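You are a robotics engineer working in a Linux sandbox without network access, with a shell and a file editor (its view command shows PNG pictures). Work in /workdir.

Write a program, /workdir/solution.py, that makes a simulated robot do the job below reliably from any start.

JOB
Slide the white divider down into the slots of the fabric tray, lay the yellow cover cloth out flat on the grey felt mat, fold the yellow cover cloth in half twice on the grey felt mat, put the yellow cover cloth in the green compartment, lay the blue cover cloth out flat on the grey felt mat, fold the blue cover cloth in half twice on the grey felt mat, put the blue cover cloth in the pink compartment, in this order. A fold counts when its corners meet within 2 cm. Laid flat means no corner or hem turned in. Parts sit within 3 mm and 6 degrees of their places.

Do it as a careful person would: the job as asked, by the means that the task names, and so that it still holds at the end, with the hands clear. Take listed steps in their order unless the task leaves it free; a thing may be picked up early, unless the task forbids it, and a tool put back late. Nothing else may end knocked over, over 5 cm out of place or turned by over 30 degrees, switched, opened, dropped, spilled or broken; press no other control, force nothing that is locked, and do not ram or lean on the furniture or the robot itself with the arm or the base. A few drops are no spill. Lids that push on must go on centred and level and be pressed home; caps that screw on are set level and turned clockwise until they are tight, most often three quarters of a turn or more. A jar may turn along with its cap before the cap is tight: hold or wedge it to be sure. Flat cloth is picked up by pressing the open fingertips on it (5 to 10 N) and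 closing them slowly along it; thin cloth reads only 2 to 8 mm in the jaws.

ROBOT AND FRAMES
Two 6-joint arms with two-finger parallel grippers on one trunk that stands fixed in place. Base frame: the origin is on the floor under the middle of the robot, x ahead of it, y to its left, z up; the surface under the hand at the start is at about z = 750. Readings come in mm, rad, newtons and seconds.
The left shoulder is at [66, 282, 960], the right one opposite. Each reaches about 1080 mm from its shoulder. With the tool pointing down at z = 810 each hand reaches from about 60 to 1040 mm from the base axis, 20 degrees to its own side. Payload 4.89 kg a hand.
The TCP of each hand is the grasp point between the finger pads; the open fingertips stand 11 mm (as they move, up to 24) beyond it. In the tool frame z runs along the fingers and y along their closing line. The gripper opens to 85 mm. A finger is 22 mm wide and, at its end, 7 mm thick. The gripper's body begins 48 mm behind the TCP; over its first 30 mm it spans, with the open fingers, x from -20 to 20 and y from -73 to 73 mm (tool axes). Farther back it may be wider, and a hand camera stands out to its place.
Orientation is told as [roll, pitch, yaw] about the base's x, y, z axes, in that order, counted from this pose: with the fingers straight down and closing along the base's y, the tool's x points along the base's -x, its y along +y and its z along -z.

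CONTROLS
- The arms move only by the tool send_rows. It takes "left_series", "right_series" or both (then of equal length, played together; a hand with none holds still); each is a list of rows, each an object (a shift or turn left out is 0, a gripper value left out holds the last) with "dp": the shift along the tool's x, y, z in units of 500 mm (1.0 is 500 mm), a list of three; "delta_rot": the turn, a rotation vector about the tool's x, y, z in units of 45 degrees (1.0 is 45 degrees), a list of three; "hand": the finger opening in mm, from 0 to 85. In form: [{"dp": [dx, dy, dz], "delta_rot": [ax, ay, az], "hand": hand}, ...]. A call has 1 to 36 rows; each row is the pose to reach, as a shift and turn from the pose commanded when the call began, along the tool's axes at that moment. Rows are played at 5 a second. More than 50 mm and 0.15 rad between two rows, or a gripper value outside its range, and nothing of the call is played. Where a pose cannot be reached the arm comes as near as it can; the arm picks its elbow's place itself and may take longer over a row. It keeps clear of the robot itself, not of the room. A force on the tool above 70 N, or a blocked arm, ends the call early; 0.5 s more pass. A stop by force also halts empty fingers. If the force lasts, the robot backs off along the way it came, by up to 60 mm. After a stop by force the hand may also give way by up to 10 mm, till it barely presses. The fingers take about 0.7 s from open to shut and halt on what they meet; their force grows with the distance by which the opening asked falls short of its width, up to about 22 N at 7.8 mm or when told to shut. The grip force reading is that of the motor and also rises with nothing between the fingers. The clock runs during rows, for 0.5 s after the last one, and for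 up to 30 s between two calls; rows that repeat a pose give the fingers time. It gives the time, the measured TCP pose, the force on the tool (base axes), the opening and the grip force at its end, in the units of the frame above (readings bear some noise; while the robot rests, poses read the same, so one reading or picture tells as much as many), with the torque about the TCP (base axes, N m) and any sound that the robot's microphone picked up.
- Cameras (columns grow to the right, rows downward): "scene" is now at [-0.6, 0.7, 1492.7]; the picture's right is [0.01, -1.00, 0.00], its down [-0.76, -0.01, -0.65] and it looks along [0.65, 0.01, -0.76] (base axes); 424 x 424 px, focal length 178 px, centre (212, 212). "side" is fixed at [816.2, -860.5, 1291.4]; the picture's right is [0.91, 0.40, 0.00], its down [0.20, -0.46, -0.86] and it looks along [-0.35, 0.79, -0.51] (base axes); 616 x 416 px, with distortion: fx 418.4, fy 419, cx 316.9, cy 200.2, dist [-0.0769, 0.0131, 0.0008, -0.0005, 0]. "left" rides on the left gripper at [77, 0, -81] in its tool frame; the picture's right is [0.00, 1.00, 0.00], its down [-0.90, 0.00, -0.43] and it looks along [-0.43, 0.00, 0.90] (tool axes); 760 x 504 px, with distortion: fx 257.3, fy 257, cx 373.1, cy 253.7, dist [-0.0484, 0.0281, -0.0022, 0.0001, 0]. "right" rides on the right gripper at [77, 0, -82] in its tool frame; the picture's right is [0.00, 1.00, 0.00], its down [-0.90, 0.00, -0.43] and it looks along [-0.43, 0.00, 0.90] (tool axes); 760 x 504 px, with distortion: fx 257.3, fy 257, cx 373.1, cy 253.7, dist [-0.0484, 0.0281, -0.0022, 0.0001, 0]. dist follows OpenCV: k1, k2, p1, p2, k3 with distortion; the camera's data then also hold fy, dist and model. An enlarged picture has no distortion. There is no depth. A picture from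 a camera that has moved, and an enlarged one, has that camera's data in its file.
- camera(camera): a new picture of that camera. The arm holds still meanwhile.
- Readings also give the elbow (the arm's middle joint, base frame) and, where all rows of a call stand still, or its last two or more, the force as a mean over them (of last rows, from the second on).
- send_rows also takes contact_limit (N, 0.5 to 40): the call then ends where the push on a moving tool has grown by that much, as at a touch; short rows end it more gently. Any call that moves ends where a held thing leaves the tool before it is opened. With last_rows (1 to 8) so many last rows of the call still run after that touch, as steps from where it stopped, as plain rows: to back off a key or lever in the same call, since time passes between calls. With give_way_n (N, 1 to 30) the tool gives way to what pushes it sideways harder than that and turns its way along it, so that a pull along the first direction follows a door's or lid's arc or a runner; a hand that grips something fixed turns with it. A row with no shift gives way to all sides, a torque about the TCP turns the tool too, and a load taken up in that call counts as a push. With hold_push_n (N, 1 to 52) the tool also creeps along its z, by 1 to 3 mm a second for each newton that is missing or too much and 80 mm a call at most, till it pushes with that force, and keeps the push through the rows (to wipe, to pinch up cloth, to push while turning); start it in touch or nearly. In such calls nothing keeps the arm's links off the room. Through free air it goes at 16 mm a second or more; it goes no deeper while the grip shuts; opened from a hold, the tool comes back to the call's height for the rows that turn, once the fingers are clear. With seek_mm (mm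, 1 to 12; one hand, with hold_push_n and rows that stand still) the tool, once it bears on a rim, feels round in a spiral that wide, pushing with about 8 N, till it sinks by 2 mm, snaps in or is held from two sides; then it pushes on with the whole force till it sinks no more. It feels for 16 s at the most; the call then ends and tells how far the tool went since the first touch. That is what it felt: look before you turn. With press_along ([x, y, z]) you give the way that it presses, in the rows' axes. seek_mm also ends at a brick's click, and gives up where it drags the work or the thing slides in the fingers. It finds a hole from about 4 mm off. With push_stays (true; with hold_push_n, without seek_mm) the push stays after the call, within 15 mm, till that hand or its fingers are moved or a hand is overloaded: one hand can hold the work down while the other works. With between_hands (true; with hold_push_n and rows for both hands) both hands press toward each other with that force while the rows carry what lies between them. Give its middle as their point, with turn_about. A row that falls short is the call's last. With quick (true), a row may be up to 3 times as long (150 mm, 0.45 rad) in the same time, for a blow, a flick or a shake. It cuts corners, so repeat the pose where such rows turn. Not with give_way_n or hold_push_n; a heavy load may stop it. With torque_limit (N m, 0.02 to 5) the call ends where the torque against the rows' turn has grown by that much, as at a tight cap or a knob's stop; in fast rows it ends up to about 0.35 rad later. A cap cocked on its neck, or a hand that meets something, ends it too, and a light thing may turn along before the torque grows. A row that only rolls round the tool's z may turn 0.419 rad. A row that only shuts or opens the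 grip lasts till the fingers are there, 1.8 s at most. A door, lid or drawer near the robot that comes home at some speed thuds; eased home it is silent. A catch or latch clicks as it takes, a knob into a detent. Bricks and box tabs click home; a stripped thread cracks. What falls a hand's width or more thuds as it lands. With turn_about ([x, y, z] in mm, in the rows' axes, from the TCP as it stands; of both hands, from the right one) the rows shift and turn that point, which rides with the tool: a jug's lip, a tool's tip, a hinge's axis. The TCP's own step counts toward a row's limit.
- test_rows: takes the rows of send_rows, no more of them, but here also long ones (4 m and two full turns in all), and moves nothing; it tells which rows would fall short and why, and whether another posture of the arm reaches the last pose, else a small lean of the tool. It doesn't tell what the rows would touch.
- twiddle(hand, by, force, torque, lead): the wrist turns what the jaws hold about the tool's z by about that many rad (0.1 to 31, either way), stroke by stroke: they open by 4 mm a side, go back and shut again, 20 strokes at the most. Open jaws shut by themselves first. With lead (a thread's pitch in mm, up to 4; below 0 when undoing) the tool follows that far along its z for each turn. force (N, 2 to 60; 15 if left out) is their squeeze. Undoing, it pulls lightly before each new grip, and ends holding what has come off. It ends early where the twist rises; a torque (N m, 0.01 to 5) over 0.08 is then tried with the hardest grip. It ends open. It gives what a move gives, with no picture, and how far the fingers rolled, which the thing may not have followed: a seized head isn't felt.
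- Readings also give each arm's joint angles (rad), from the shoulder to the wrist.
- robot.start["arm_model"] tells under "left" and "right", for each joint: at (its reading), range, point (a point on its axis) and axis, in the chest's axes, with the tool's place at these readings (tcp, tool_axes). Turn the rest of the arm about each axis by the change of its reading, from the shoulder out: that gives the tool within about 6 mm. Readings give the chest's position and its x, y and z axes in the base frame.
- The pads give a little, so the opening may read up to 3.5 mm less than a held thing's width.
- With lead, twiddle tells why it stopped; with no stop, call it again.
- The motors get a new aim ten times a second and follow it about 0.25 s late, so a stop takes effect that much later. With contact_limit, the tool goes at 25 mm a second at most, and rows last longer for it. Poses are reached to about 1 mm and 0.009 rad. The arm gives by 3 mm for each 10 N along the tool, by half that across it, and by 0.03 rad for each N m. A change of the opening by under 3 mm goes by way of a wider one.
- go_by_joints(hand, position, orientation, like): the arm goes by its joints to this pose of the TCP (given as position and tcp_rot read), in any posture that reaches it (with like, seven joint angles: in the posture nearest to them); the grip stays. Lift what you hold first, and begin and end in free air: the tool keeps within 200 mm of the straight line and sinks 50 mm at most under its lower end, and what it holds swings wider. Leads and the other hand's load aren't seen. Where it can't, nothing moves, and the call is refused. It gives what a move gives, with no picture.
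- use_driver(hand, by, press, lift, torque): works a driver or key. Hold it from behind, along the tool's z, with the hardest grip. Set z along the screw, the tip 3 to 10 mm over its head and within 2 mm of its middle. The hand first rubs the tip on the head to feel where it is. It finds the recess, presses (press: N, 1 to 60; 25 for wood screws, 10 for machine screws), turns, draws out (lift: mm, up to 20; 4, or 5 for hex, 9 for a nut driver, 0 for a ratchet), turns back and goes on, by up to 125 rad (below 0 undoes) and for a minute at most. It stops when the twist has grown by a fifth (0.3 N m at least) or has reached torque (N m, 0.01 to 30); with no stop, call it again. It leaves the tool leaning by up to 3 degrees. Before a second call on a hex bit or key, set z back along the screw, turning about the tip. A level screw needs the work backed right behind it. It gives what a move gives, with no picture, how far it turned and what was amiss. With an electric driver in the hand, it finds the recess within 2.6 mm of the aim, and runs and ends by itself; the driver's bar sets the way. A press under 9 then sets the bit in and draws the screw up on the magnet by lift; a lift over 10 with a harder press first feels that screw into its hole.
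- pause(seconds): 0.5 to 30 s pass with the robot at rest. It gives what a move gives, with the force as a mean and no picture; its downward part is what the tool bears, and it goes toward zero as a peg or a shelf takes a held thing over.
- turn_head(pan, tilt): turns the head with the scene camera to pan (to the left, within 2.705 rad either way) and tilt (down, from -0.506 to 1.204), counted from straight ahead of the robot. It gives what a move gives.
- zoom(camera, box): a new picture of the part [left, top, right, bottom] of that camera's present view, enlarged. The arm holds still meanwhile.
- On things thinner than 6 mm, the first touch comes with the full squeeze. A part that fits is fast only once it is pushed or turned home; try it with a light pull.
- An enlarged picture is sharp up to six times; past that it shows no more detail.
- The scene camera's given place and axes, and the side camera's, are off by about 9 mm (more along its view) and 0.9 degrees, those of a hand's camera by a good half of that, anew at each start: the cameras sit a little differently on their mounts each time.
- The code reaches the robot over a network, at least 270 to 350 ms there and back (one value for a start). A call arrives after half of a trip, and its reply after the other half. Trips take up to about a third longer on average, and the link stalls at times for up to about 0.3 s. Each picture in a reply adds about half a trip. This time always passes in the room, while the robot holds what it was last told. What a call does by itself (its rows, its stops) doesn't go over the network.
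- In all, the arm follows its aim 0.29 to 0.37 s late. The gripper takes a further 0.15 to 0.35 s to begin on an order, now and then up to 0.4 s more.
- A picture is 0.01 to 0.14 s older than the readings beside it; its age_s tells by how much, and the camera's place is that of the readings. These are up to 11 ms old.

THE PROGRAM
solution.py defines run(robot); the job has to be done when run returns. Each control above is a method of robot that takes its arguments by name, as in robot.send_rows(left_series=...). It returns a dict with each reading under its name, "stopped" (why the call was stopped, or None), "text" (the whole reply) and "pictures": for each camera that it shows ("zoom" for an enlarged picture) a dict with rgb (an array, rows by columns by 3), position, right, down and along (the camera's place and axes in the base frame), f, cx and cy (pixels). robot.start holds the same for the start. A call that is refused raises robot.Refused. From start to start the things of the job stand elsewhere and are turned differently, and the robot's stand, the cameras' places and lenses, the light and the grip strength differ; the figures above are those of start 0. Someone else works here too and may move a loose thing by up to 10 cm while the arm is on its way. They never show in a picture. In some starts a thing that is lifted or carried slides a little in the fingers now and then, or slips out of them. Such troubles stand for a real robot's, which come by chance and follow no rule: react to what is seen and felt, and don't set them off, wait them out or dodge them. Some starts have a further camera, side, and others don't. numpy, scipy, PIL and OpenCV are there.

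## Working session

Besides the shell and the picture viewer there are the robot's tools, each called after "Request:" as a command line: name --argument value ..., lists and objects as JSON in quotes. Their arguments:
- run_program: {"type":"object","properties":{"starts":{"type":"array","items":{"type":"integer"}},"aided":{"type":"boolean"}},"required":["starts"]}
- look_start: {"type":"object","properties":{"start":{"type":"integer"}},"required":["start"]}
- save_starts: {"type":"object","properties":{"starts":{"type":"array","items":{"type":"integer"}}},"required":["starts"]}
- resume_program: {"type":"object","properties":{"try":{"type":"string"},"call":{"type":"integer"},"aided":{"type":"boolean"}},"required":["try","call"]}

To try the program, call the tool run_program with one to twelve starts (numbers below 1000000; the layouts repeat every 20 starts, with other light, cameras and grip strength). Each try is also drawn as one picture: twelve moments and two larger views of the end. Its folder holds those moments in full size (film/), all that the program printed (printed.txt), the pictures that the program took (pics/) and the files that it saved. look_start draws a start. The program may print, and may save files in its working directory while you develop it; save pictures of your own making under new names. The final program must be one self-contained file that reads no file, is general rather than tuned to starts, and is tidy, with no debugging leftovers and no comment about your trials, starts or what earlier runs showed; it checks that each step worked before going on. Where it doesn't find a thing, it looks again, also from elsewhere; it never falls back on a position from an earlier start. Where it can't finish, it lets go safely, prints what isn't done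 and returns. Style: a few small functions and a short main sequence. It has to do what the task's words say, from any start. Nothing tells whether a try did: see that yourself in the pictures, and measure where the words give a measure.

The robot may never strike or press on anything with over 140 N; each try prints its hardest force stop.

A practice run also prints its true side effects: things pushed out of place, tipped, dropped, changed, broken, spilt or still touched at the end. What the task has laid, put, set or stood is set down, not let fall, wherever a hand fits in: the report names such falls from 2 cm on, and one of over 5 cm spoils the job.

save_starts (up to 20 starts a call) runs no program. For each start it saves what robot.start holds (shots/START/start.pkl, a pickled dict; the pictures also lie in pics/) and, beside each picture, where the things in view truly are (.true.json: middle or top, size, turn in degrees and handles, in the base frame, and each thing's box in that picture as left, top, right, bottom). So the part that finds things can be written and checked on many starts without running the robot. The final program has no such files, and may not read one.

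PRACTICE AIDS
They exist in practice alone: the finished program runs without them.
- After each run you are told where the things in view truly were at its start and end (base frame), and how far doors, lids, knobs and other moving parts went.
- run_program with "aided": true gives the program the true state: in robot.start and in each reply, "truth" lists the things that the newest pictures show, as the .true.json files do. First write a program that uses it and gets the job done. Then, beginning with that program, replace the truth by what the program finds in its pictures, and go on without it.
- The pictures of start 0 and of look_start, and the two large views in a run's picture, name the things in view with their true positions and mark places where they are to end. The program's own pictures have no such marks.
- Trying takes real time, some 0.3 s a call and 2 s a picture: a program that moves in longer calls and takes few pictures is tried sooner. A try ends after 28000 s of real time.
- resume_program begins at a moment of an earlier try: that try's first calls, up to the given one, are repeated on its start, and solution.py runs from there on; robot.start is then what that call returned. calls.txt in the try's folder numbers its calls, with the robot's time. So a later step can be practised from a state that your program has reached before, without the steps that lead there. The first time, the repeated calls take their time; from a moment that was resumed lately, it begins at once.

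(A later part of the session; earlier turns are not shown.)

Request:
run_program --starts '[0,1,2,3,4,5,6,7,8,9,10,11]' --aided true

```text
start 0: the program ran to its end; ended at 32 s after 12 calls; force stops 0; side effects: none; picture: runs/005_start0/film.png
truly, at the start (base frame, mm): white divider middle [593.0, -469.0, 779.0], turned 9.0 degrees; yellow cover cloth middle [556.0, 307.0, 767.0], its own corners [[517.0, 301.0, 752.0], [540.0, 397.0, 751.0], [505.0, 247.0, 774.0], [600.0, 181.0, 751.0]], 27% lying open; grey felt mat top [625.0, -15.0, 754.0], turned -90.0 degrees; green compartment top [723.0, -315.0, 757.0], turned -90.0 degrees; blue cover cloth middle [750.0, 308.0, 766.0], its own corners [[645.0, 335.0, 751.0], [712.0, 268.0, 751.0], [785.0, 182.0, 751.0], [804.0, 389.0, 751.0]], 35% lying open; pink compartment top [544.0, -315.0, 757.0], turned -90.0 degrees; fabric tray middle [633.0, -315.0, 770.0], turned -90.0 degrees; slotted stand middle [593.0, -469.0, 760.0], turned -81.0 degrees; light switch rocker middle [1036.0, 200.0, 1143.0], turned to 7.0 degrees (shut -7.0, open 7.0)
truly, at the end (base frame, mm): white divider middle [593.0, -469.0, 779.0], turned 9.0 degrees; yellow cover cloth middle [556.0, 307.0, 767.0], its own corners [[517.0, 301.0, 752.0], [540.0, 397.0, 751.0], [505.0, 247.0, 774.0], [600.0, 181.0, 751.0]], 27% lying open; grey felt mat top [625.0, -15.0, 754.0], turned -90.0 degrees; green compartment top [723.0, -315.0, 757.0], turned -90.0 degrees; blue cover cloth middle [751.0, 308.0, 766.0], its own corners [[645.0, 335.0, 751.0], [712.0, 268.0, 751.0], [784.0, 182.0, 751.0], [817.0, 391.0, 751.0]], 35% lying open; pink compartment top [544.0, -315.0, 757.0], turned -90.0 degrees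; fabric tray middle [633.0, -315.0, 770.0], turned -90.0 degrees; slotted stand middle [593.0, -469.0, 760.0], turned -81.0 degrees
truly, parts that move: light switch rocker turns from -7 (shut) to 7 (open) degrees: 7 at the start, 7 to 7 on the way, 7 at the end; door lever turns from 0 (shut) to 40 (open) degrees: -0 at the start, -0 to -0 on the way, -0 at the end
[pinch] t=10.9 real=25 stop=None
    l [803.6, 370.9, 775.5] [-0.3, -0.1, 90.0] F[-0.8, 0.3, 5.0] w0.0 g17.4
    r [599.7, -280.1, 1049.6] [0.2, -65.0, 89.7] F[-0.5, -0.7, 0.6] w84.9 g0.1
[lift] t=13.0 real=31 stop=None
    l [802.9, 370.6, 947.3] [-0.2, -0.1, 90.0] F[0.2, -0.1, 0.0] w0.0 g18.0
    r [599.9, -280.0, 1049.6] [0.2, -65.0, 89.7] F[-0.5, -0.1, -0.1] w84.9 g0.1
[hang] t=18.4 real=37 stop=None
    l [621.6, 3.4, 1190.9] [0.1, 0.2, 0.2] F[-0.3, 0.0, 0.3] w0.0 g18.2
    r [600.0, -280.0, 1049.5] [0.2, -65.0, 89.7] F[-0.5, 0.1, 0.0] w84.9 g0.0
   TRUTH blue [[645, 335, 751], [712, 268, 751], [784, 182, 751], [817, 391, 751]] 0.35 top 802.0 c [751.0, 308.0, 766.0] sides [95.0, 112.0, 212.0, 181.0]
   TRUTH blue [[645, 335, 751], [712, 268, 751], [784, 182, 751], [817, 391, 751]] 0.35 top 802.0 c [751.0, 308.0, 766.0] sides [95.0, 112.0, 212.0, 181.0]
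[laid] t=29.2 real=52 stop=None
    l [621.8, 158.8, 789.1] [0.1, 0.1, 0.2] F[0.0, -0.3, 0.4] w0.0 g18.1
    r [660.5, -329.6, 1000.9] [-0.2, -0.1, 0.1] F[0.5, 0.4, -0.4] w84.9 g0.0
   TRUTH blue [[645, 335, 751], [712, 268, 751], [784, 182, 751], [817, 391, 751]] 0.35 top 802.0 c [751.0, 308.0, 766.0] sides [95.0, 112.0, 212.0, 181.0]
[end] t=31.5 real=57 stop=None
    l [621.7, 158.9, 789.0] [0.1, 0.2, 0.2] F[0.7, -0.3, -0.3] w0.0 g17.6
    r [659.7, -90.8, 963.2] [-0.1, 24.7, 0.1] F[0.2, -0.5, -0.2] w84.9 g0.1

start 1: the program ran to its end; ended at 31 s after 12 calls; force stops 0; side effects: star cloth is still touched; picture: runs/005_start1/film.png
truly, at the start (base frame, mm): white divider middle [688.0, -492.0, 779.0], turned -10.0 degrees; yellow cover cloth middle [556.0, 307.0, 767.0], its own corners [[517.0, 301.0, 752.0], [539.0, 397.0, 751.0], [505.0, 247.0, 774.0], [600.0, 182.0, 751.0]], 27% lying open; grey felt mat top [625.0, -15.0, 754.0], turned -90.0 degrees; green compartment top [723.0, -315.0, 757.0], turned -90.0 degrees; blue cover cloth middle [750.0, 308.0, 766.0], its own corners [[645.0, 336.0, 751.0], [712.0, 268.0, 751.0], [785.0, 183.0, 751.0], [804.0, 389.0, 751.0]], 35% lying open; pink compartment top [544.0, -315.0, 757.0], turned -90.0 degrees; fabric tray middle [633.0, -315.0, 770.0], turned -90.0 degrees; slotted stand middle [688.0, -492.0, 760.0], turned -100.0 degrees
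truly, at the end (base frame, mm): white divider middle [688.0, -492.0, 779.0], turned -10.0 degrees; yellow cover cloth middle [556.0, 307.0, 767.0], its own corners [[517.0, 301.0, 752.0], [539.0, 397.0, 751.0], [505.0, 247.0, 774.0], [600.0, 182.0, 751.0]], 27% lying open; grey felt mat top [625.0, -15.0, 754.0], turned -90.0 degrees; green compartment top [723.0, -315.0, 757.0], turned -90.0 degrees; blue cover cloth middle [606.0, -5.0, 769.0], its own corners [[611.0, 17.0, 755.0], [610.0, -142.0, 755.0], [723.0, -50.0, 774.0], [623.0, 164.0, 760.0]], 50% lying open; pink compartment top [544.0, -315.0, 757.0], turned -90.0 degrees; fabric tray middle [633.0, -315.0, 770.0], turned -90.0 degrees
truly, parts that move: light switch rocker turns from -7 (shut) to 7 (open) degrees: 7 at the start, 7 to 7 on the way, 7 at the end; door lever turns from 0 (shut) to 40 (open) degrees: -0 at the start, -0 to -0 on the way, -0 at the end
[pinch] t=10.5 real=25 stop=None
    l [803.1, 367.8, 775.4] [0.2, -0.4, 0.0] F[0.5, 1.7, 8.0] w2.5 g20.7
    r [600.3, -280.5, 1050.5] [-0.3, -65.2, 89.9] F[0.6, 0.1, -0.6] w85.2 g0.0
[lift] t=12.6 real=35 stop=None
    l [802.7, 368.8, 945.8] [0.1, -0.1, 0.0] F[-0.8, -0.4, -0.5] w2.5 g20.7
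    r [600.5, -280.4, 1050.4] [-0.2, -65.2, 89.9] F[0.7, -0.6, 0.8] w85.2 g0.1
[hang] t=18.0 real=56 stop=None
    l [620.8, -0.0, 1191.3] [-0.1, 0.2, 0.0] F[0.3, -1.0, 0.2] w2.5 g20.8
    r [600.5, -280.4, 1050.4] [-0.2, -65.2, 89.8] F[-0.2, 1.2, -0.1] w85.2 g0.1
   TRUTH blue [[600, 57, 933], [623, -14, 814], [631, -62, 943], [622, 5, 1160]] 0.14 top 1175.0 c [622.0, -7.0, 991.0] sides [140.0, 138.0, 227.0, 234.0]
   TRUTH blue [[583, 60, 934], [622, 7, 815], [659, -57, 940], [622, 5, 1160]] 0.14 top 1175.0 c [623.0, 1.0, 991.0] sides [136.0, 145.0, 232.0, 236.0]
[laid] t=28.6 real=96 stop=None
    l [621.2, 159.5, 791.9] [-0.2, 0.1, 0.0] F[0.5, 0.3, -0.7] w2.5 g20.7
    r [659.3, -330.2, 999.6] [-0.2, 0.0, 0.3] F[-0.3, -0.9, 0.1] w85.2 g0.2
   TRUTH blue [[611, 17, 755], [610, -142, 755], [723, -50, 774], [623, 165, 760]] 0.5 top 800.0 c [606.0, -5.0, 769.0] sides [159.0, 147.0, 238.0, 149.0]
[end] t=30.8 real=106 stop=None
    l [621.4, 159.9, 791.8] [-0.1, 0.1, 0.0] F[0.2, -0.2, -0.3] w2.5 g20.8
    r [659.4, -89.1, 960.9] [-0.2, 25.1, 0.1] F[0.6, 0.4, 0.6] w85.2 g0.0

start 2: the program ran to its end; ended at 36 s after 12 calls; force stops 0; side effects: star cloth is still touched; picture: runs/005_start2/film.png
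truly, at the start (base frame, mm): white divider middle [615.0, -475.0, 779.0], turned -13.0 degrees; yellow cover cloth middle [556.0, 307.0, 767.0], its own corners [[517.0, 301.0, 752.0], [540.0, 397.0, 751.0], [505.0, 247.0, 774.0], [600.0, 181.0, 751.0]], 27% lying open; grey felt mat top [625.0, -15.0, 754.0], turned -90.0 degrees; green compartment top [723.0, -315.0, 757.0], turned -90.0 degrees; blue cover cloth middle [750.0, 308.0, 766.0], its own corners [[645.0, 335.0, 751.0], [712.0, 268.0, 751.0], [785.0, 182.0, 751.0], [804.0, 389.0, 751.0]], 35% lying open; pink compartment top [544.0, -315.0, 757.0], turned -90.0 degrees; fabric tray middle [633.0, -315.0, 770.0], turned -90.0 degrees; slotted stand middle [615.0, -475.0, 760.0], turned -103.0 degrees; light switch rocker middle [1036.0, 200.0, 1143.0], turned to 7.0 degrees (shut -7.0, open 7.0)
truly, at the end (base frame, mm): white divider middle [615.0, -475.0, 779.0], turned -13.0 degrees; yellow cover cloth middle [556.0, 307.0, 767.0], its own corners [[517.0, 301.0, 752.0], [540.0, 397.0, 751.0], [505.0, 247.0, 774.0], [600.0, 181.0, 751.0]], 27% lying open; grey felt mat top [625.0, -15.0, 754.0], turned -90.0 degrees; green compartment top [723.0, -315.0, 757.0], turned -90.0 degrees; blue cover cloth middle [665.0, 6.0, 763.0], its own corners [[701.0, -140.0, 755.0], [629.0, -27.0, 767.0], [604.0, 159.0, 775.0], [604.0, -39.0, 756.0]], 47% lying open; pink compartment top [544.0, -315.0, 757.0], turned -90.0 degrees; fabric tray middle [633.0, -315.0, 770.0], turned -90.0 degrees; slotted stand middle [615.0, -475.0, 760.0], turned -103.0 degrees
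truly, parts that move: light switch rocker turns from -7 (shut) to 7 (open) degrees: 7 at the start, 7 to 7 on the way, 7 at the end
[pinch] t=15.1 real=42 stop=None
    l [790.7, 200.4, 775.5] [0.1, -0.2, 60.0] F[0.5, 0.3, 6.3] w3.5 g2.5
    r [599.4, -279.9, 1049.6] [-0.3, -65.0, 90.3] F[0.1, -0.1, 0.6] w85.1 g0.1
[lift] t=17.2 real=53 stop=None
    l [789.2, 200.9, 946.1] [0.2, -0.2, 60.0] F[-0.1, -0.1, 0.3] w2.3 g20.8
    r [599.6, -279.8, 1049.5] [-0.3, -65.0, 90.2] F[0.0, 0.5, -0.9] w85.1 g0.0
[hang] t=22.0 real=72 stop=None
    l [619.7, -0.4, 1189.9] [0.2, 0.0, 0.2] F[0.6, 0.3, 0.4] w2.2 g20.3
    r [599.6, -279.8, 1049.5] [-0.3, -65.0, 90.2] F[-0.1, 0.5, 0.3] w85.1 g0.1
   TRUTH blue [[700, 8, 821], [628, -19, 938], [603, 0, 1176], [600, 14, 933]] 0.15 top 1176.0 c [643.0, -4.0, 997.0] sides [140.0, 240.0, 243.0, 150.0]
   TRUTH blue [[708, 28, 824], [629, -14, 937], [603, 0, 1176], [603, 21, 933]] 0.17 top 1176.0 c [647.0, 4.0, 997.0] sides [144.0, 241.0, 244.0, 152.0]
[laid] t=33.0 real=116 stop=None
    l [620.6, 159.7, 789.6] [0.0, -0.1, 0.2] F[0.3, -0.2, 0.4] w2.2 g20.3
    r [660.1, -330.9, 1000.3] [0.2, 0.1, 0.3] F[-0.4, -0.1, 0.1] w85.1 g0.1
   TRUTH blue [[701, -140, 755], [629, -27, 767], [604, 159, 775], [604, -39, 756]] 0.47 top 779.0 c [665.0, 6.0, 763.0] sides [135.0, 188.0, 199.0, 140.0]
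[end] t=35.2 real=127 stop=None
    l [620.4, 159.7, 789.7] [0.0, -0.1, 0.2] F[-0.9, 0.0, -0.7] w2.2 g21.0
    r [661.9, -88.1, 959.2] [-0.5, 25.0, -0.4] F[-0.1, 0.8, 0.0] w85.1 g0.0

start 3: the program ran to its end; ended at 31 s after 12 calls; force stops 0; side effects: cherry cloth is still touched; picture: runs/005_start3/film.png
truly, at the start (base frame, mm): white divider middle [711.0, -483.0, 779.0], turned 28.0 degrees; yellow cover cloth middle [556.0, 307.0, 767.0], its own corners [[517.0, 301.0, 752.0], [540.0, 397.0, 751.0], [505.0, 247.0, 774.0], [600.0, 181.0, 751.0]], 27% lying open; grey felt mat top [625.0, -15.0, 754.0], turned -90.0 degrees; green compartment top [723.0, -315.0, 757.0], turned -90.0 degrees; blue cover cloth middle [750.0, 308.0, 766.0], its own corners [[645.0, 335.0, 751.0], [712.0, 268.0, 751.0], [785.0, 182.0, 751.0], [804.0, 389.0, 751.0]], 35% lying open; pink compartment top [544.0, -315.0, 757.0], turned -90.0 degrees; fabric tray middle [633.0, -315.0, 770.0], turned -90.0 degrees; slotted stand middle [711.0, -483.0, 760.0], turned -62.0 degrees; light switch rocker middle [1036.0, 200.0, 1143.0], turned to 7.0 degrees (shut -7.0, open 7.0)
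truly, at the end (base frame, mm): white divider middle [711.0, -483.0, 779.0], turned 28.0 degrees; yellow cover cloth middle [645.0, 3.0, 766.0], its own corners [[643.0, -76.0, 766.0], [631.0, -85.0, 755.0], [597.0, -77.0, 770.0], [608.0, 161.0, 772.0]], 34% lying open; grey felt mat top [625.0, -15.0, 754.0], turned -90.0 degrees; green compartment top [723.0, -315.0, 757.0], turned -90.0 degrees; blue cover cloth middle [750.0, 308.0, 766.0], its own corners [[645.0, 335.0, 751.0], [712.0, 268.0, 751.0], [785.0, 182.0, 751.0], [804.0, 389.0, 751.0]], 35% lying open; pink compartment top [544.0, -315.0, 757.0], turned -90.0 degrees; fabric tray middle [633.0, -315.0, 770.0], turned -90.0 degrees; slotted stand middle [711.0, -483.0, 760.0], turned -62.0 degrees
truly, parts that move: light switch rocker turns from -7 (shut) to 7 (open) degrees: 7 at the start, 7 to 7 on the way, 7 at the end
[pinch] t=10.8 real=28 stop=None
    l [589.6, 196.7, 775.9] [0.1, -0.3, 89.9] F[-1.5, 0.6, 7.7] w2.3 g25.9
    r [600.4, -280.7, 1050.2] [-0.3, -64.9, 90.3] F[0.3, -1.0, -0.8] w85.2 g0.1
[lift] t=12.7 real=41 stop=None
    l [586.9, 200.2, 946.7] [-0.2, -0.2, 89.9] F[0.3, 1.1, -0.8] w2.3 g25.6
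    r [600.7, -280.6, 1050.0] [-0.3, -64.9, 90.3] F[0.3, 0.2, -0.4] w85.2 g0.1
[hang] t=17.5 real=75 stop=None
    l [619.7, -0.5, 1190.6] [0.0, 0.3, 0.3] F[0.0, 0.4, -0.3] w2.3 g25.8
    r [600.5, -280.6, 1050.1] [-0.3, -64.9, 90.3] F[0.4, 1.2, -0.6] w85.2 g0.1
   TRUTH yellow [[627, -28, 936], [635, 53, 823], [588, -9, 923], [607, -1, 1171]] 0.15 top 1182.0 c [639.0, 1.0, 995.0] sides [139.0, 127.0, 249.0, 237.0]
   TRUTH yellow [[623, -25, 936], [648, 48, 823], [582, 3, 923], [607, -1, 1171]] 0.15 top 1182.0 c [640.0, -1.0, 995.0] sides [137.0, 128.0, 249.0, 237.0]
[laid] t=27.8 real=122 stop=None
    l [621.4, 162.2, 792.0] [-0.5, -0.1, 0.3] F[0.6, -0.1, -0.2] w2.3 g26.0
    r [659.6, -329.6, 999.7] [0.3, 0.1, 0.1] F[-0.1, -0.3, -0.1] w85.2 g0.0
   TRUTH yellow [[643, -76, 766], [631, -85, 755], [597, -77, 770], [608, 161, 772]] 0.34 top 789.0 c [645.0, 3.0, 766.0] sides [19.0, 38.0, 238.0, 240.0]
[end] t=30.7 real=136 stop=None
    l [620.5, 161.9, 792.0] [-0.4, -0.1, 0.3] F[-0.9, 0.1, 0.2] w2.3 g25.5
    r [659.7, -90.2, 958.4] [-0.2, 24.8, 0.0] F[-0.7, 0.4, -0.4] w85.2 g0.1

start 4: the program ran to its end; ended at 35 s after 12 calls; force stops 0; side effects: none; picture: runs/005_start4/film.png
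truly, at the start (base frame, mm): white divider middle [536.0, -478.0, 779.0], turned -3.0 degrees; yellow cover cloth middle [556.0, 307.0, 767.0], its own corners [[517.0, 301.0, 752.0], [540.0, 397.0, 751.0], [505.0, 247.0, 774.0], [600.0, 181.0, 751.0]], 27% lying open; grey felt mat top [625.0, -15.0, 754.0], turned -90.0 degrees; green compartment top [723.0, -315.0, 757.0], turned -90.0 degrees; blue cover cloth middle [750.0, 308.0, 766.0], its own corners [[645.0, 335.0, 751.0], [712.0, 268.0, 751.0], [785.0, 182.0, 751.0], [804.0, 389.0, 751.0]], 35% lying open; pink compartment top [544.0, -315.0, 757.0], turned -90.0 degrees; fabric tray middle [633.0, -315.0, 770.0], turned -90.0 degrees; slotted stand middle [536.0, -478.0, 760.0], turned -93.0 degrees
truly, at the end (base frame, mm): white divider middle [536.0, -478.0, 779.0], turned -3.0 degrees; yellow cover cloth middle [556.0, 307.0, 767.0], its own corners [[517.0, 301.0, 752.0], [540.0, 397.0, 751.0], [505.0, 247.0, 774.0], [600.0, 181.0, 751.0]], 27% lying open; grey felt mat top [625.0, -15.0, 754.0], turned -90.0 degrees; green compartment top [723.0, -315.0, 757.0], turned -90.0 degrees; blue cover cloth middle [750.0, 308.0, 766.0], its own corners [[645.0, 335.0, 751.0], [712.0, 268.0, 751.0], [785.0, 182.0, 751.0], [809.0, 393.0, 751.0]], 35% lying open; pink compartment top [544.0, -315.0, 757.0], turned -90.0 degrees; fabric tray middle [633.0, -315.0, 770.0], turned -90.0 degrees
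truly, parts that move: light switch rocker turns from -7 (shut) to 7 (open) degrees: 7 at the start, 7 to 7 on the way, 7 at the end
[pinch] t=14.8 real=40 stop=None
    l [804.4, 372.7, 775.5] [0.0, 0.1, 89.9] F[-1.6, 0.7, 7.1] w0.1 g1.0
    r [600.0, -280.4, 1051.3] [-0.2, -65.1, 90.1] F[-0.2, 1.0, -0.5] w85.2 g0.1
[lift] t=16.8 real=47 stop=None
    l [801.6, 370.9, 944.9] [0.0, 0.1, 89.9] F[0.3, 0.1, -0.1] w0.1 g0.0
    r [600.2, -280.3, 1051.2] [-0.2, -65.1, 90.0] F[0.3, -0.7, 0.9] w85.2 g0.0
[hang] t=22.2 real=52 stop=None
    l [623.5, 0.9, 1190.8] [0.1, -0.2, 90.4] F[-0.7, 0.2, 0.7] w0.1 g0.1
    r [600.2, -280.3, 1051.2] [-0.2, -65.1, 90.0] F[-0.3, 0.3, 0.1] w85.2 g0.2
   TRUTH blue [[645, 335, 751], [712, 268, 751], [785, 182, 751], [809, 393, 751]] 0.35 top 802.0 c [750.0, 308.0, 766.0] sides [95.0, 113.0, 212.0, 174.0]
   TRUTH blue [[645, 335, 751], [712, 268, 751], [785, 182, 751], [809, 393, 751]] 0.35 top 802.0 c [750.0, 308.0, 766.0] sides [95.0, 113.0, 212.0, 174.0]
[laid] t=32.7 real=70 stop=None
    l [622.2, 161.0, 790.9] [0.1, -0.1, 90.4] F[-0.2, 0.8, 0.6] w0.1 g0.0
    r [658.7, -329.7, 999.1] [-0.1, 0.2, 0.3] F[0.4, 0.2, 0.0] w85.2 g0.1
   TRUTH blue [[645, 335, 751], [712, 268, 751], [785, 182, 751], [809, 393, 751]] 0.35 top 802.0 c [750.0, 308.0, 766.0] sides [95.0, 113.0, 212.0, 174.0]
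[end] t=34.8 real=74 stop=None
    l [622.0, 161.3, 790.9] [0.1, -0.2, 90.4] F[-0.4, -0.3, -0.1] w0.1 g0.1
    r [660.8, -89.2, 958.8] [-0.3, 25.0, -0.4] F[-0.1, -0.3, 0.3] w85.2 g0.1

start 5: the program ran to its end; ended at 31 s after 12 calls; force stops 0; side effects: star cloth is still touched; picture: runs/005_start5/film.png
truly, at the start (base frame, mm): white divider middle [593.0, -465.0, 779.0], turned -12.0 degrees; yellow cover cloth middle [556.0, 307.0, 767.0], its own corners [[517.0, 301.0, 752.0], [540.0, 397.0, 751.0], [505.0, 247.0, 774.0], [600.0, 181.0, 751.0]], 27% lying open; grey felt mat top [625.0, -15.0, 754.0], turned -90.0 degrees; green compartment top [723.0, -315.0, 757.0], turned -90.0 degrees; blue cover cloth middle [750.0, 308.0, 766.0], its own corners [[645.0, 335.0, 751.0], [712.0, 268.0, 751.0], [785.0, 182.0, 751.0], [804.0, 389.0, 751.0]], 35% lying open; pink compartment top [544.0, -315.0, 757.0], turned -90.0 degrees; fabric tray middle [633.0, -315.0, 770.0], turned -90.0 degrees
truly, at the end (base frame, mm): white divider middle [593.0, -465.0, 779.0], turned -12.0 degrees; yellow cover cloth middle [556.0, 307.0, 767.0], its own corners [[517.0, 301.0, 752.0], [540.0, 397.0, 751.0], [505.0, 247.0, 774.0], [600.0, 181.0, 751.0]], 27% lying open; grey felt mat top [625.0, -15.0, 754.0], turned -90.0 degrees; green compartment top [723.0, -315.0, 757.0], turned -90.0 degrees; blue cover cloth middle [640.0, 14.0, 763.0], its own corners [[648.0, -87.0, 756.0], [617.0, -146.0, 755.0], [662.0, -21.0, 755.0], [615.0, 162.0, 758.0]], 47% lying open; pink compartment top [544.0, -315.0, 757.0], turned -90.0 degrees; fabric tray middle [633.0, -315.0, 770.0], turned -90.0 degrees; slotted stand middle [593.0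, -465.0, 760.0], turned -102.0 degrees
truly, parts that move: light switch rocker turns from -7 (shut) to 7 (open) degrees: 7 at the start, 7 to 7 on the way, 7 at the end; door lever turns from 0 (shut) to 40 (open) degrees: -0 at the start, -0 to -0 on the way, -0 at the end
[pinch] t=10.0 real=22 stop=None
    l [803.0, 369.3, 775.3] [0.1, 0.0, 0.0] F[-1.9, -0.4, 8.5] w2.7 g20.7
    r [600.3, -279.0, 1049.8] [-0.5, -65.1, 90.3] F[-0.3, -0.7, 0.6] w84.7 g0.0
[lift] t=11.9 real=30 stop=None
    l [801.5, 365.1, 945.7] [0.1, 0.1, 0.0] F[-0.7, 0.4, -0.5] w2.7 g19.9
    r [600.6, -278.9, 1049.7] [-0.5, -65.1, 90.3] F[-0.6, -0.1, 0.0] w84.7 g0.1
[hang] t=17.4 real=63 stop=None
    l [621.0, 1.0, 1191.1] [0.0, -0.1, 90.0] F[-0.6, 0.6, 0.0] w2.7 g20.3
    r [600.5, -279.0, 1049.7] [-0.5, -65.1, 90.3] F[0.5, -0.3, -0.1] w84.7 g0.1
   TRUTH blue [[576, -25, 929], [642, 8, 815], [678, 36, 940], [615, 3, 1159]] 0.15 top 1175.0 c [630.0, 7.0, 990.0] sides [136.0, 133.0, 230.0, 235.0]
   TRUTH blue [[567, -38, 931], [602, 6, 814], [670, 26, 938], [615, 3, 1159]] 0.14 top 1175.0 c [617.0, 5.0, 990.0] sides [130.0, 143.0, 229.0, 237.0]
[laid] t=28.0 real=115 stop=None
    l [620.5, 160.3, 790.9] [0.0, 0.0, 90.0] F[0.0, 0.2, -0.2] w2.7 g20.0
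    r [659.9, -330.0, 999.8] [-0.2, 0.1, 0.1] F[0.0, -0.6, -0.1] w84.7 g0.0
   TRUTH blue [[648, -87, 756], [617, -146, 755], [662, -21, 755], [615, 162, 759]] 0.47 top 785.0 c [640.0, 14.0, 763.0] sides [67.0, 133.0, 189.0, 251.0]
[end] t=30.3 real=129 stop=None
    l [620.1, 160.4, 790.5] [0.0, 0.0, 90.0] F[-0.6, -0.2, -0.7] w2.7 g20.7
    r [659.8, -92.3, 959.5] [0.0, 24.8, 0.2] F[-0.4, 0.0, -0.4] w84.7 g0.1

start 6: the program ran to its end; ended at 32 s after 12 calls; force stops 0; side effects: star cloth is still touched; picture: runs/005_start6/film.png
truly, at the start (base frame, mm): white divider middle [673.0, -464.0, 779.0], turned 16.0 degrees; yellow cover cloth middle [556.0, 307.0, 767.0], its own corners [[517.0, 301.0, 752.0], [540.0, 397.0, 751.0], [505.0, 247.0, 774.0], [600.0, 181.0, 751.0]], 27% lying open; grey felt mat top [625.0, -15.0, 754.0], turned -90.0 degrees; green compartment top [723.0, -315.0, 757.0], turned -90.0 degrees; blue cover cloth middle [750.0, 308.0, 766.0], its own corners [[645.0, 335.0, 751.0], [712.0, 268.0, 751.0], [785.0, 182.0, 751.0], [804.0, 389.0, 751.0]], 35% lying open; pink compartment top [544.0, -315.0, 757.0], turned -90.0 degrees; fabric tray middle [633.0, -315.0, 770.0], turned -90.0 degrees; slotted stand middle [673.0, -464.0, 760.0], turned -74.0 degrees; light switch rocker middle [1036.0, 200.0, 1143.0], turned to 7.0 degrees (shut -7.0, open 7.0)
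truly, at the end (base frame, mm): white divider middle [673.0, -464.0, 779.0], turned 16.0 degrees; yellow cover cloth middle [556.0, 307.0, 767.0], its own corners [[517.0, 301.0, 752.0], [540.0, 397.0, 751.0], [505.0, 247.0, 774.0], [600.0, 181.0, 751.0]], 27% lying open; grey felt mat top [625.0, -15.0, 754.0], turned -90.0 degrees; green compartment top [723.0, -315.0, 757.0], turned -90.0 degrees; blue cover cloth middle [606.0, 35.0, 764.0], its own corners [[587.0, -68.0, 755.0], [619.0, -26.0, 765.0], [618.0, 142.0, 775.0], [670.0, -46.0, 755.0]], 39% lying open; pink compartment top [544.0, -315.0, 757.0], turned -90.0 degrees; fabric tray middle [633.0, -315.0, 770.0], turned -90.0 degrees; slotted stand middle [673.0, -464.0, 760.0], turned -74.0 degrees
truly, parts that move: light switch rocker turns from -7 (shut) to 7 (open) degrees: 7 at the start, 7 to 7 on the way, 7 at the end
[pinch] t=11.8 real=29 stop=None
    l [790.3, 199.7, 775.4] [-0.2, -0.2, 60.3] F[-0.8, -0.1, 8.0] w2.5 g20.6
    r [600.0, -279.6, 1050.7] [-0.3, -65.2, 90.0] F[0.5, -0.2, -0.4] w85.2 g0.0
[lift] t=13.8 real=41 stop=None
    l [786.9, 203.5, 946.4] [0.1, 0.1, 60.3] F[0.0, 0.9, -0.1] w2.5 g20.1
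    r [600.3, -279.4, 1050.5] [-0.3, -65.2, 90.0] F[0.2, -0.2, -0.6] w85.2 g0.0
[hang] t=18.5 real=76 stop=None
    l [622.3, -3.6, 1190.1] [0.0, -0.3, 89.7] F[-0.2, -1.3, -0.9] w2.5 g21.0
    r [600.1, -279.7, 1050.6] [-0.3, -65.2, 90.0] F[0.4, -0.1, 0.8] w85.2 g0.0
   TRUTH blue [[589, 72, 822], [634, 5, 937], [622, -19, 1176], [600, -32, 935]] 0.15 top 1176.0 c [617.0, 20.0, 997.0] sides [140.0, 241.0, 242.0, 154.0]
   TRUTH blue [[601, 90, 824], [654, 23, 939], [622, -19, 1176], [618, -12, 931]] 0.16 top 1176.0 c [626.0, 28.0, 997.0] sides [143.0, 243.0, 245.0, 149.0]
[laid] t=28.9 real=129 stop=None
    l [617.3, 158.1, 789.0] [0.0, -0.3, 89.7] F[0.2, -0.9, -0.2] w2.5 g20.0
    r [660.2, -331.4, 999.0] [-0.4, 0.2, 0.3] F[-0.7, -0.2, -0.6] w85.2 g0.0
   TRUTH blue [[587, -68, 755], [619, -26, 765], [618, 142, 775], [670, -46, 755]] 0.39 top 788.0 c [606.0, 35.0, 764.0] sides [54.0, 168.0, 196.0, 86.0]
[end] t=31.1 real=141 stop=None
    l [617.4, 157.9, 789.0] [0.0, -0.3, 89.7] F[-0.9, -0.3, -0.2] w2.5 g20.7
    r [656.6, -90.3, 959.9] [-0.2, 24.7, 0.1] F[-0.3, 0.4, 0.2] w85.2 g0.1

start 7: the program ran to its end; ended at 32 s after 12 calls; force stops 0; side effects: cherry cloth is still touched; picture: runs/005_start7/film.png
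truly, at the start (base frame, mm): white divider middle [620.0, -488.0, 779.0], turned 6.0 degrees; yellow cover cloth middle [556.0, 307.0, 767.0], its own corners [[517.0, 301.0, 752.0], [540.0, 397.0, 751.0], [505.0, 247.0, 774.0], [600.0, 181.0, 751.0]], 27% lying open; grey felt mat top [625.0, -15.0, 754.0], turned -90.0 degrees; green compartment top [723.0, -315.0, 757.0], turned -90.0 degrees; blue cover cloth middle [750.0, 308.0, 766.0], its own corners [[645.0, 335.0, 751.0], [712.0, 268.0, 751.0], [785.0, 182.0, 751.0], [804.0, 389.0, 751.0]], 35% lying open; pink compartment top [544.0, -315.0, 757.0], turned -90.0 degrees; fabric tray middle [633.0, -315.0, 770.0], turned -90.0 degrees; light switch rocker middle [1036.0, 200.0, 1143.0], turned to 7.0 degrees (shut -7.0, open 7.0); slotted stand middle [620.0, -488.0, 760.0], turned -84.0 degrees
truly, at the end (base frame, mm): white divider middle [620.0, -488.0, 779.0], turned 6.0 degrees; yellow cover cloth middle [600.0, 17.0, 770.0], its own corners [[657.0, -30.0, 757.0], [567.0, -119.0, 755.0], [671.0, -62.0, 755.0], [623.0, 147.0, 768.0]], 34% lying open; grey felt mat top [625.0, -15.0, 754.0], turned -90.0 degrees; green compartment top [723.0, -315.0, 757.0], turned -90.0 degrees; blue cover cloth middle [750.0, 308.0, 766.0], its own corners [[645.0, 335.0, 751.0], [712.0, 268.0, 751.0], [785.0, 182.0, 751.0], [804.0, 389.0, 751.0]], 35% lying open; pink compartment top [544.0, -315.0, 757.0], turned -90.0 degrees; fabric tray middle [633.0, -315.0, 770.0], turned -90.0 degrees; slotted stand middle [620.0, -488.0, 760.0], turned -84.0 degrees
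truly, parts that move: light switch rocker turns from -7 (shut) to 7 (open) degrees: 7 at the start, 7 to 7 on the way, 7 at the end
[pinch] t=10.6 real=26 stop=None
    l [587.7, 196.7, 776.0] [-0.1, 0.3, 89.7] F[0.4, 0.4, 7.9] w2.4 g24.2
    r [600.3, -279.4, 1050.4] [0.2, -64.8, 89.9] F[-0.3, -0.7, 0.1] w85.3 g0.0
[lift] t=12.6 real=39 stop=None
    l [587.2, 197.7, 945.9] [0.0, 0.3, 89.7] F[-0.3, -0.5, 0.7] w2.4 g23.7
    r [600.5, -279.3, 1050.3] [0.2, -64.8, 89.9] F[0.3, 0.2, -0.6] w85.3 g0.0
[hang] t=17.2 real=57 stop=None
    l [620.7, -3.0, 1190.8] [0.2, -0.2, 90.1] F[0.0, 0.3, -0.2] w2.4 g24.0
    r [600.5, -279.2, 1050.4] [0.2, -64.8, 89.9] F[-0.2, 0.2, -1.2] w85.3 g0.1
   TRUTH yellow [[672, 5, 941], [563, 8, 824], [644, -50, 925], [621, -16, 1168]] 0.16 top 1181.0 c [616.0, 14.0, 995.0] sides [160.0, 142.0, 246.0, 234.0]
   TRUTH yellow [[673, -1, 942], [564, 27, 824], [631, -46, 924], [621, -16, 1168]] 0.16 top 1181.0 c [618.0, 18.0, 996.0] sides [163.0, 141.0, 246.0, 232.0]
[laid] t=27.9 real=98 stop=None
    l [622.5, 159.9, 790.4] [0.1, -0.2, 90.2] F[1.8, -0.6, -0.2] w2.4 g24.1
    r [659.3, -330.7, 999.8] [0.3, 0.1, 0.0] F[-0.4, 0.8, 0.5] w85.3 g0.0
   TRUTH yellow [[657, -30, 757], [567, -119, 755], [671, -62, 755], [623, 147, 768]] 0.34 top 812.0 c [600.0, 17.0, 770.0] sides [127.0, 119.0, 215.0, 181.0]
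[end] t=31.0 real=111 stop=None
    l [622.4, 159.6, 790.3] [0.2, -0.3, 90.2] F[0.0, 0.3, 0.2] w2.4 g24.0
    r [659.4, -91.0, 960.2] [-0.2, 24.7, 0.0] F[-0.7, -0.4, -0.4] w85.3 g0.2

start 8: the program ran to its end; ended at 33 s after 12 calls; force stops 0; side effects: none; picture: runs/005_start8/film.png
truly, at the start (base frame, mm): white divider middle [727.0, -492.0, 779.0], turned -39.0 degrees; yellow cover cloth middle [556.0, 307.0, 767.0], its own corners [[517.0, 301.0, 752.0], [540.0, 397.0, 751.0], [505.0, 247.0, 774.0], [600.0, 181.0, 751.0]], 27% lying open; grey felt mat top [625.0, -15.0, 754.0], turned -90.0 degrees; green compartment top [723.0, -315.0, 757.0], turned -90.0 degrees; blue cover cloth middle [750.0, 308.0, 766.0], its own corners [[645.0, 335.0, 751.0], [712.0, 268.0, 751.0], [785.0, 182.0, 751.0], [804.0, 389.0, 751.0]], 35% lying open; pink compartment top [544.0, -315.0, 757.0], turned -90.0 degrees; fabric tray middle [633.0, -315.0, 770.0], turned -90.0 degrees; light switch rocker middle [1036.0, 200.0, 1143.0], turned to 7.0 degrees (shut -7.0, open 7.0); slotted stand middle [727.0, -492.0, 760.0], turned -129.0 degrees
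truly, at the end (base frame, mm): white divider middle [727.0, -492.0, 779.0], turned -39.0 degrees; yellow cover cloth middle [556.0, 307.0, 767.0], its own corners [[517.0, 301.0, 752.0], [540.0, 397.0, 751.0], [505.0, 247.0, 774.0], [600.0, 181.0, 751.0]], 27% lying open; grey felt mat top [625.0, -15.0, 754.0], turned -90.0 degrees; green compartment top [723.0, -315.0, 757.0], turned -90.0 degrees; blue cover cloth middle [750.0, 308.0, 766.0], its own corners [[645.0, 335.0, 751.0], [712.0, 268.0, 751.0], [785.0, 182.0, 751.0], [811.0, 393.0, 751.0]], 35% lying open; pink compartment top [544.0, -315.0, 757.0], turned -90.0 degrees; fabric tray middle [633.0, -315.0, 770.0], turned -90.0 degrees
truly, parts that move: light switch rocker turns from -7 (shut) to 7 (open) degrees: 7 at the start, 7 to 7 on the way, 7 at the end; door lever turns from 0 (shut) to 40 (open) degrees: -0 at the start, -0 to -0 on the way, -0 at the end
[pinch] t=10.7 real=25 stop=None
    l [802.7, 373.4, 775.3] [-0.4, 0.4, 90.2] F[-1.2, -0.9, 7.3] w0.0 g31.4
    r [601.1, -280.2, 1051.2] [0.1, -65.2, 90.0] F[0.3, -0.2, 0.9] w85.0 g0.0
[lift] t=12.7 real=31 stop=None
    l [803.1, 369.0, 946.1] [-0.4, 0.4, 90.2] F[0.1, -0.6, 0.6] w0.0 g30.6
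    r [601.3, -280.1, 1051.1] [0.1, -65.1, 90.0] F[-0.2, -0.5, -0.1] w85.0 g0.0
[hang] t=19.0 real=38 stop=None
    l [619.1, -0.1, 1189.9] [-0.1, 0.5, -60.0] F[-0.8, -0.3, -0.1] w0.0 g31.2
    r [601.3, -280.1, 1051.1] [0.1, -65.2, 90.0] F[-0.7, -0.5, 0.1] w85.0 g0.0
   TRUTH blue [[645, 335, 751], [712, 268, 751], [785, 182, 751], [811, 393, 751]] 0.35 top 802.0 c [750.0, 308.0, 766.0] sides [95.0, 113.0, 213.0, 176.0]
   TRUTH blue [[645, 335, 751], [712, 268, 751], [785, 182, 751], [811, 393, 751]] 0.35 top 802.0 c [750.0, 308.0, 766.0] sides [95.0, 113.0, 213.0, 176.0]
[laid] t=29.6 real=54 stop=None
    l [622.6, 159.7, 789.9] [-0.1, 0.4, -60.0] F[0.4, 0.2, -0.4] w0.0 g31.0
    r [657.9, -329.5, 998.7] [-0.3, -0.4, -0.2] F[0.3, -0.7, 0.1] w85.0 g0.0
   TRUTH blue [[645, 335, 751], [712, 268, 751], [785, 182, 751], [811, 393, 751]] 0.35 top 802.0 c [750.0, 308.0, 766.0] sides [95.0, 113.0, 213.0, 176.0]
[end] t=32.0 real=59 stop=None
    l [622.6, 159.6, 789.7] [-0.1, 0.5, -60.0] F[-0.3, 0.8, -0.1] w0.0 g30.9
    r [659.0, -89.1, 959.8] [0.1, 25.5, 0.0] F[-0.6, 0.4, 0.1] w85.0 g0.0

start 9: the program ran to its end; ended at 31 s after 12 calls; force stops 0; side effects: star cloth is still touched; picture: runs/005_start9/film.png
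truly, at the start (base frame, mm): white divider middle [547.0, -490.0, 779.0], turned 24.0 degrees; yellow cover cloth middle [556.0, 307.0, 767.0], its own corners [[517.0, 301.0, 752.0], [540.0, 397.0, 751.0], [505.0, 247.0, 774.0], [600.0, 181.0, 751.0]], 27% lying open; grey felt mat top [625.0, -15.0, 754.0], turned -90.0 degrees; green compartment top [723.0, -315.0, 757.0], turned -90.0 degrees; blue cover cloth middle [750.0, 308.0, 766.0], its own corners [[645.0, 335.0, 751.0], [712.0, 268.0, 751.0], [785.0, 182.0, 751.0], [804.0, 389.0, 751.0]], 35% lying open; pink compartment top [544.0, -315.0, 757.0], turned -90.0 degrees; fabric tray middle [633.0, -315.0, 770.0], turned -90.0 degrees
truly, at the end (base frame, mm): white divider middle [547.0, -490.0, 779.0], turned 24.0 degrees; yellow cover cloth middle [556.0, 307.0, 767.0], its own corners [[517.0, 301.0, 752.0], [540.0, 397.0, 751.0], [505.0, 247.0, 774.0], [600.0, 181.0, 751.0]], 27% lying open; grey felt mat top [625.0, -15.0, 754.0], turned -90.0 degrees; green compartment top [723.0, -315.0, 757.0], turned -90.0 degrees; blue cover cloth middle [602.0, 4.0, 764.0], its own corners [[644.0, 5.0, 755.0], [576.0, -123.0, 755.0], [695.0, -77.0, 767.0], [625.0, 160.0, 758.0]], 50% lying open; pink compartment top [544.0, -315.0, 757.0], turned -90.0 degrees; fabric tray middle [633.0, -315.0, 770.0], turned -90.0 degrees
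truly, parts that move: light switch rocker turns from -7 (shut) to 7 (open) degrees: 7 at the start, 7 to 7 on the way, 7 at the end
[pinch] t=9.6 real=23 stop=None
    l [804.1, 368.5, 775.3] [0.1, -0.3, 0.3] F[-0.7, -0.6, 8.9] w2.1 g23.6
    r [599.2, -279.8, 1049.8] [-0.3, -65.1, 89.9] F[0.2, 0.7, 0.2] w85.1 g0.0
[lift] t=11.5 real=31 stop=None
    l [800.4, 366.5, 946.1] [0.1, -0.1, 0.3] F[-0.6, -0.1, 0.8] w2.1 g24.1
    r [599.5, -279.6, 1049.6] [-0.2, -65.1, 89.9] F[0.5, -0.6, 0.1] w85.1 g0.0
[hang] t=16.8 real=70 stop=None
    l [621.7, 1.9, 1192.4] [0.0, 0.0, -60.2] F[0.2, 0.0, -0.3] w2.5 g23.6
    r [599.4, -279.8, 1049.6] [-0.2, -65.1, 89.9] F[0.1, 0.4, -0.3] w85.1 g0.0
   TRUTH blue [[657, 58, 934], [615, 2, 814], [577, -33, 941], [628, 2, 1161]] 0.14 top 1176.0 c [617.0, 1.0, 991.0] sides [139.0, 137.0, 229.0, 236.0]
   TRUTH blue [[651, 67, 935], [629, 0, 815], [587, -38, 938], [628, 2, 1161]] 0.14 top 1176.0 c [623.0, 0.0, 991.0] sides [139.0, 135.0, 230.0, 236.0]
[laid] t=27.1 real=122 stop=None
    l [618.9, 160.6, 789.6] [0.0, -0.1, -60.2] F[0.4, 0.1, 0.0] w2.5 g24.4
    r [660.0, -330.6, 999.9] [0.1, -0.1, 0.6] F[0.4, -0.6, 0.1] w85.1 g0.1
   TRUTH blue [[644, 5, 755], [576, -123, 755], [695, -77, 767], [625, 160, 758]] 0.5 top 791.0 c [602.0, 4.0, 764.0] sides [145.0, 128.0, 247.0, 156.0]
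[end] t=30.1 real=138 stop=None
    l [619.0, 160.4, 789.6] [0.0, 0.0, -60.2] F[0.4, 0.3, 0.0] w2.5 g23.4
    r [660.3, -90.6, 959.7] [-0.1, 24.9, -0.3] F[0.5, 0.6, 0.1] w85.1 g0.1

start 10: the program ran to its end; ended at 32 s after 12 calls; force stops 0; side effects: star cloth is still touched; picture: runs/005_start10/film.png
truly, at the start (base frame, mm): white divider middle [629.0, -497.0, 779.0], turned 21.0 degrees; yellow cover cloth middle [556.0, 307.0, 767.0], its own corners [[517.0, 301.0, 752.0], [540.0, 397.0, 751.0], [505.0, 247.0, 774.0], [600.0, 181.0, 751.0]], 27% lying open; grey felt mat top [625.0, -15.0, 754.0], turned -90.0 degrees; green compartment top [723.0, -315.0, 757.0], turned -90.0 degrees; blue cover cloth middle [750.0, 308.0, 766.0], its own corners [[645.0, 335.0, 751.0], [712.0, 268.0, 751.0], [785.0, 182.0, 751.0], [804.0, 389.0, 751.0]], 35% lying open; pink compartment top [544.0, -315.0, 757.0], turned -90.0 degrees; fabric tray middle [633.0, -315.0, 770.0], turned -90.0 degrees; slotted stand middle [629.0, -497.0, 760.0], turned -69.0 degrees; light switch rocker middle [1036.0, 200.0, 1143.0], turned to 7.0 degrees (shut -7.0, open 7.0)
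truly, at the end (base frame, mm): white divider middle [629.0, -497.0, 779.0], turned 21.0 degrees; yellow cover cloth middle [556.0, 307.0, 767.0], its own corners [[517.0, 301.0, 752.0], [540.0, 397.0, 751.0], [505.0, 247.0, 774.0], [600.0, 181.0, 751.0]], 27% lying open; grey felt mat top [625.0, -15.0, 754.0], turned -90.0 degrees; green compartment top [723.0, -315.0, 757.0], turned -90.0 degrees; blue cover cloth middle [653.0, -18.0, 766.0], its own corners [[748.0, -141.0, 777.0], [627.0, -41.0, 762.0], [610.0, 174.0, 776.0], [588.0, -29.0, 755.0]], 45% lying open; pink compartment top [544.0, -315.0, 757.0], turned -90.0 degrees; fabric tray middle [633.0, -315.0, 770.0], turned -90.0 degrees
truly, parts that move: light switch rocker turns from -7 (shut) to 7 (open) degrees: 7 at the start, 7 to 7 on the way, 7 at the end
[pinch] t=10.1 real=24 stop=None
    l [790.1, 200.8, 775.4] [0.1, -0.3, 59.9] F[-1.5, 0.0, 7.2] w2.7 g24.4
    r [599.6, -279.9, 1049.7] [0.0, -64.9, 90.0] F[0.4, -1.1, -0.1] w85.2 g0.0
[lift] t=12.1 real=35 stop=None
    l [788.9, 199.9, 949.0] [0.3, -0.2, 59.9] F[0.4, 0.4, -0.5] w2.0 g24.8
    r [599.9, -279.8, 1049.5] [0.1, -64.9, 90.0] F[0.1, -0.8, 1.0] w85.2 g0.1
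[hang] t=17.6 real=59 stop=None
    l [619.3, 1.1, 1186.8] [0.3, -0.1, -59.6] F[-0.6, -0.2, 0.4] w2.0 g25.3
    r [599.9, -279.9, 1049.6] [0.1, -64.9, 90.0] F[-0.1, -0.6, 0.3] w85.2 g0.0
   TRUTH blue [[677, -68, 819], [619, -5, 932], [611, 16, 1173], [608, -14, 925]] 0.15 top 1173.0 c [633.0, -22.0, 993.0] sides [142.0, 242.0, 250.0, 138.0]
   TRUTH blue [[677, -60, 818], [621, 0, 932], [611, 16, 1173], [611, -9, 925]] 0.15 top 1173.0 c [633.0, -19.0, 993.0] sides [140.0, 242.0, 249.0, 136.0]
[laid] t=28.2 real=101 stop=None
    l [618.3, 159.2, 790.3] [0.3, -0.1, -59.6] F[-0.4, 0.0, -1.1] w2.0 g24.2
    r [658.6, -331.2, 1000.6] [0.1, -0.1, -0.1] F[0.3, -0.2, 0.5] w85.2 g0.0
   TRUTH blue [[748, -141, 777], [627, -41, 762], [610, 174, 776], [588, -29, 755]] 0.45 top 787.0 c [653.0, -18.0, 766.0] sides [158.0, 216.0, 205.0, 197.0]
[end] t=31.2 real=115 stop=None
    l [618.6, 159.2, 790.0] [0.3, -0.1, -59.6] F[-1.1, 1.0, -0.3] w2.0 g24.4
    r [657.2, -93.5, 958.6] [-0.2, 24.8, -0.1] F[1.1, 0.7, -0.1] w85.2 g0.0

start 11: the program ran to its end; ended at 37 s after 12 calls; force stops 0; side effects: cherry cloth is still touched; picture: runs/005_start11/film.png
truly, at the start (base frame, mm): white divider middle [610.0, -517.0, 779.0], turned 8.0 degrees; yellow cover cloth middle [556.0, 307.0, 767.0], its own corners [[517.0, 301.0, 752.0], [540.0, 397.0, 751.0], [505.0, 247.0, 774.0], [600.0, 181.0, 751.0]], 27% lying open; grey felt mat top [625.0, -15.0, 754.0], turned -90.0 degrees; green compartment top [723.0, -315.0, 757.0], turned -90.0 degrees; blue cover cloth middle [750.0, 308.0, 766.0], its own corners [[645.0, 335.0, 751.0], [712.0, 268.0, 751.0], [785.0, 182.0, 751.0], [804.0, 389.0, 751.0]], 35% lying open; pink compartment top [544.0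, -315.0, 757.0], turned -90.0 degrees; fabric tray middle [633.0, -315.0, 770.0], turned -90.0 degrees; slotted stand middle [610.0, -517.0, 760.0], turned -82.0 degrees; light switch rocker middle [1036.0, 200.0, 1143.0], turned to 7.0 degrees (shut -7.0, open 7.0)
truly, at the end (base frame, mm): white divider middle [610.0, -517.0, 779.0], turned 8.0 degrees; yellow cover cloth middle [646.0, 1.0, 767.0], its own corners [[642.0, -77.0, 756.0], [696.0, -135.0, 759.0], [590.0, -24.0, 755.0], [612.0, 174.0, 768.0]], 47% lying open; grey felt mat top [625.0, -15.0, 754.0], turned -90.0 degrees; green compartment top [723.0, -315.0, 757.0], turned -90.0 degrees; blue cover cloth middle [750.0, 308.0, 766.0], its own corners [[645.0, 335.0, 751.0], [712.0, 268.0, 751.0], [785.0, 182.0, 751.0], [804.0, 389.0, 751.0]], 35% lying open; pink compartment top [544.0, -315.0, 757.0], turned -90.0 degrees; fabric tray middle [633.0, -315.0, 770.0], turned -90.0 degrees
truly, parts that move: light switch rocker turns from -7 (shut) to 7 (open) degrees: 7 at the start, 7 to 7 on the way, 7 at the end
[pinch] t=15.0 real=48 stop=None
    l [589.4, 196.5, 775.6] [0.0, 0.1, 89.7] F[1.3, -0.4, 6.8] w5.5 g3.4
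    r [599.9, -280.1, 1050.0] [-0.1, -65.0, 90.1] F[-0.2, 0.1, 0.3] w85.2 g0.0
[lift] t=17.0 real=70 stop=None
    l [587.2, 195.4, 946.7] [0.3, 0.1, 89.7] F[0.6, 0.4, 0.5] w2.4 g23.6
    r [600.3, -279.9, 1049.7] [-0.1, -65.0, 90.1] F[-0.5, -0.5, 0.8] w85.2 g0.0
[hang] t=23.4 real=98 stop=None
    l [618.2, -0.3, 1190.6] [0.2, 0.3, -59.6] F[-0.3, -0.8, 0.2] w2.4 g24.0
    r [600.3, -280.0, 1049.8] [-0.1, -65.0, 90.1] F[-0.2, -0.6, 0.3] w85.2 g0.0
   TRUTH yellow [[586, -23, 938], [678, 5, 824], [600, 33, 923], [610, 13, 1167]] 0.16 top 1179.0 c [630.0, -16.0, 995.0] sides [149.0, 129.0, 245.0, 233.0]
   TRUTH yellow [[579, -21, 940], [679, -2, 824], [610, 32, 923], [610, 13, 1167]] 0.16 top 1179.0 c [628.0, -17.0, 995.0] sides [154.0, 125.0, 245.0, 232.0]
[laid] t=34.0 real=146 stop=None
    l [620.1, 161.2, 792.3] [0.3, -0.2, -60.0] F[0.1, 0.6, -0.2] w2.4 g23.9
    r [660.3, -329.9, 1000.2] [-0.1, -0.2, 0.1] F[-1.1, -0.2, 0.4] w85.2 g0.1
   TRUTH yellow [[642, -77, 756], [696, -135, 759], [590, -24, 755], [612, 174, 768]] 0.47 top 798.0 c [646.0, 1.0, 767.0] sides [79.0, 154.0, 200.0, 253.0]
[end] t=36.3 real=157 stop=None
    l [620.2, 161.5, 792.2] [0.3, -0.1, -59.9] F[0.7, -1.2, 0.4] w2.4 g23.5
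    r [658.7, -87.9, 960.9] [-0.2, 25.3, -0.1] F[1.6, 0.9, -0.3] w85.2 g0.1
```

```bash
cd /workdir; cat > dev/m2.py <<'EOF'
import glob,cv2,numpy as np
ims=[]
for k in (1,2,3,5,6,7,9,10,11):
    fs=sorted(f for f in glob.glob(f'runs/005_start{k}/pics/*.png') if '000_' not in f)
    a=cv2.imread(fs[0])[::-1,::-1][60:420,290:490]; b=cv2.imread(fs[2])[60:420,230:630]
    ims.append(np.hstack([a,b]))
cv2.imwrite('dev/m.png',np.vstack([np.hstack(ims[i:i+3]) for i in (0,3,6)]))
EOF
python3 dev/m2.py
```

```text
(no output)
```

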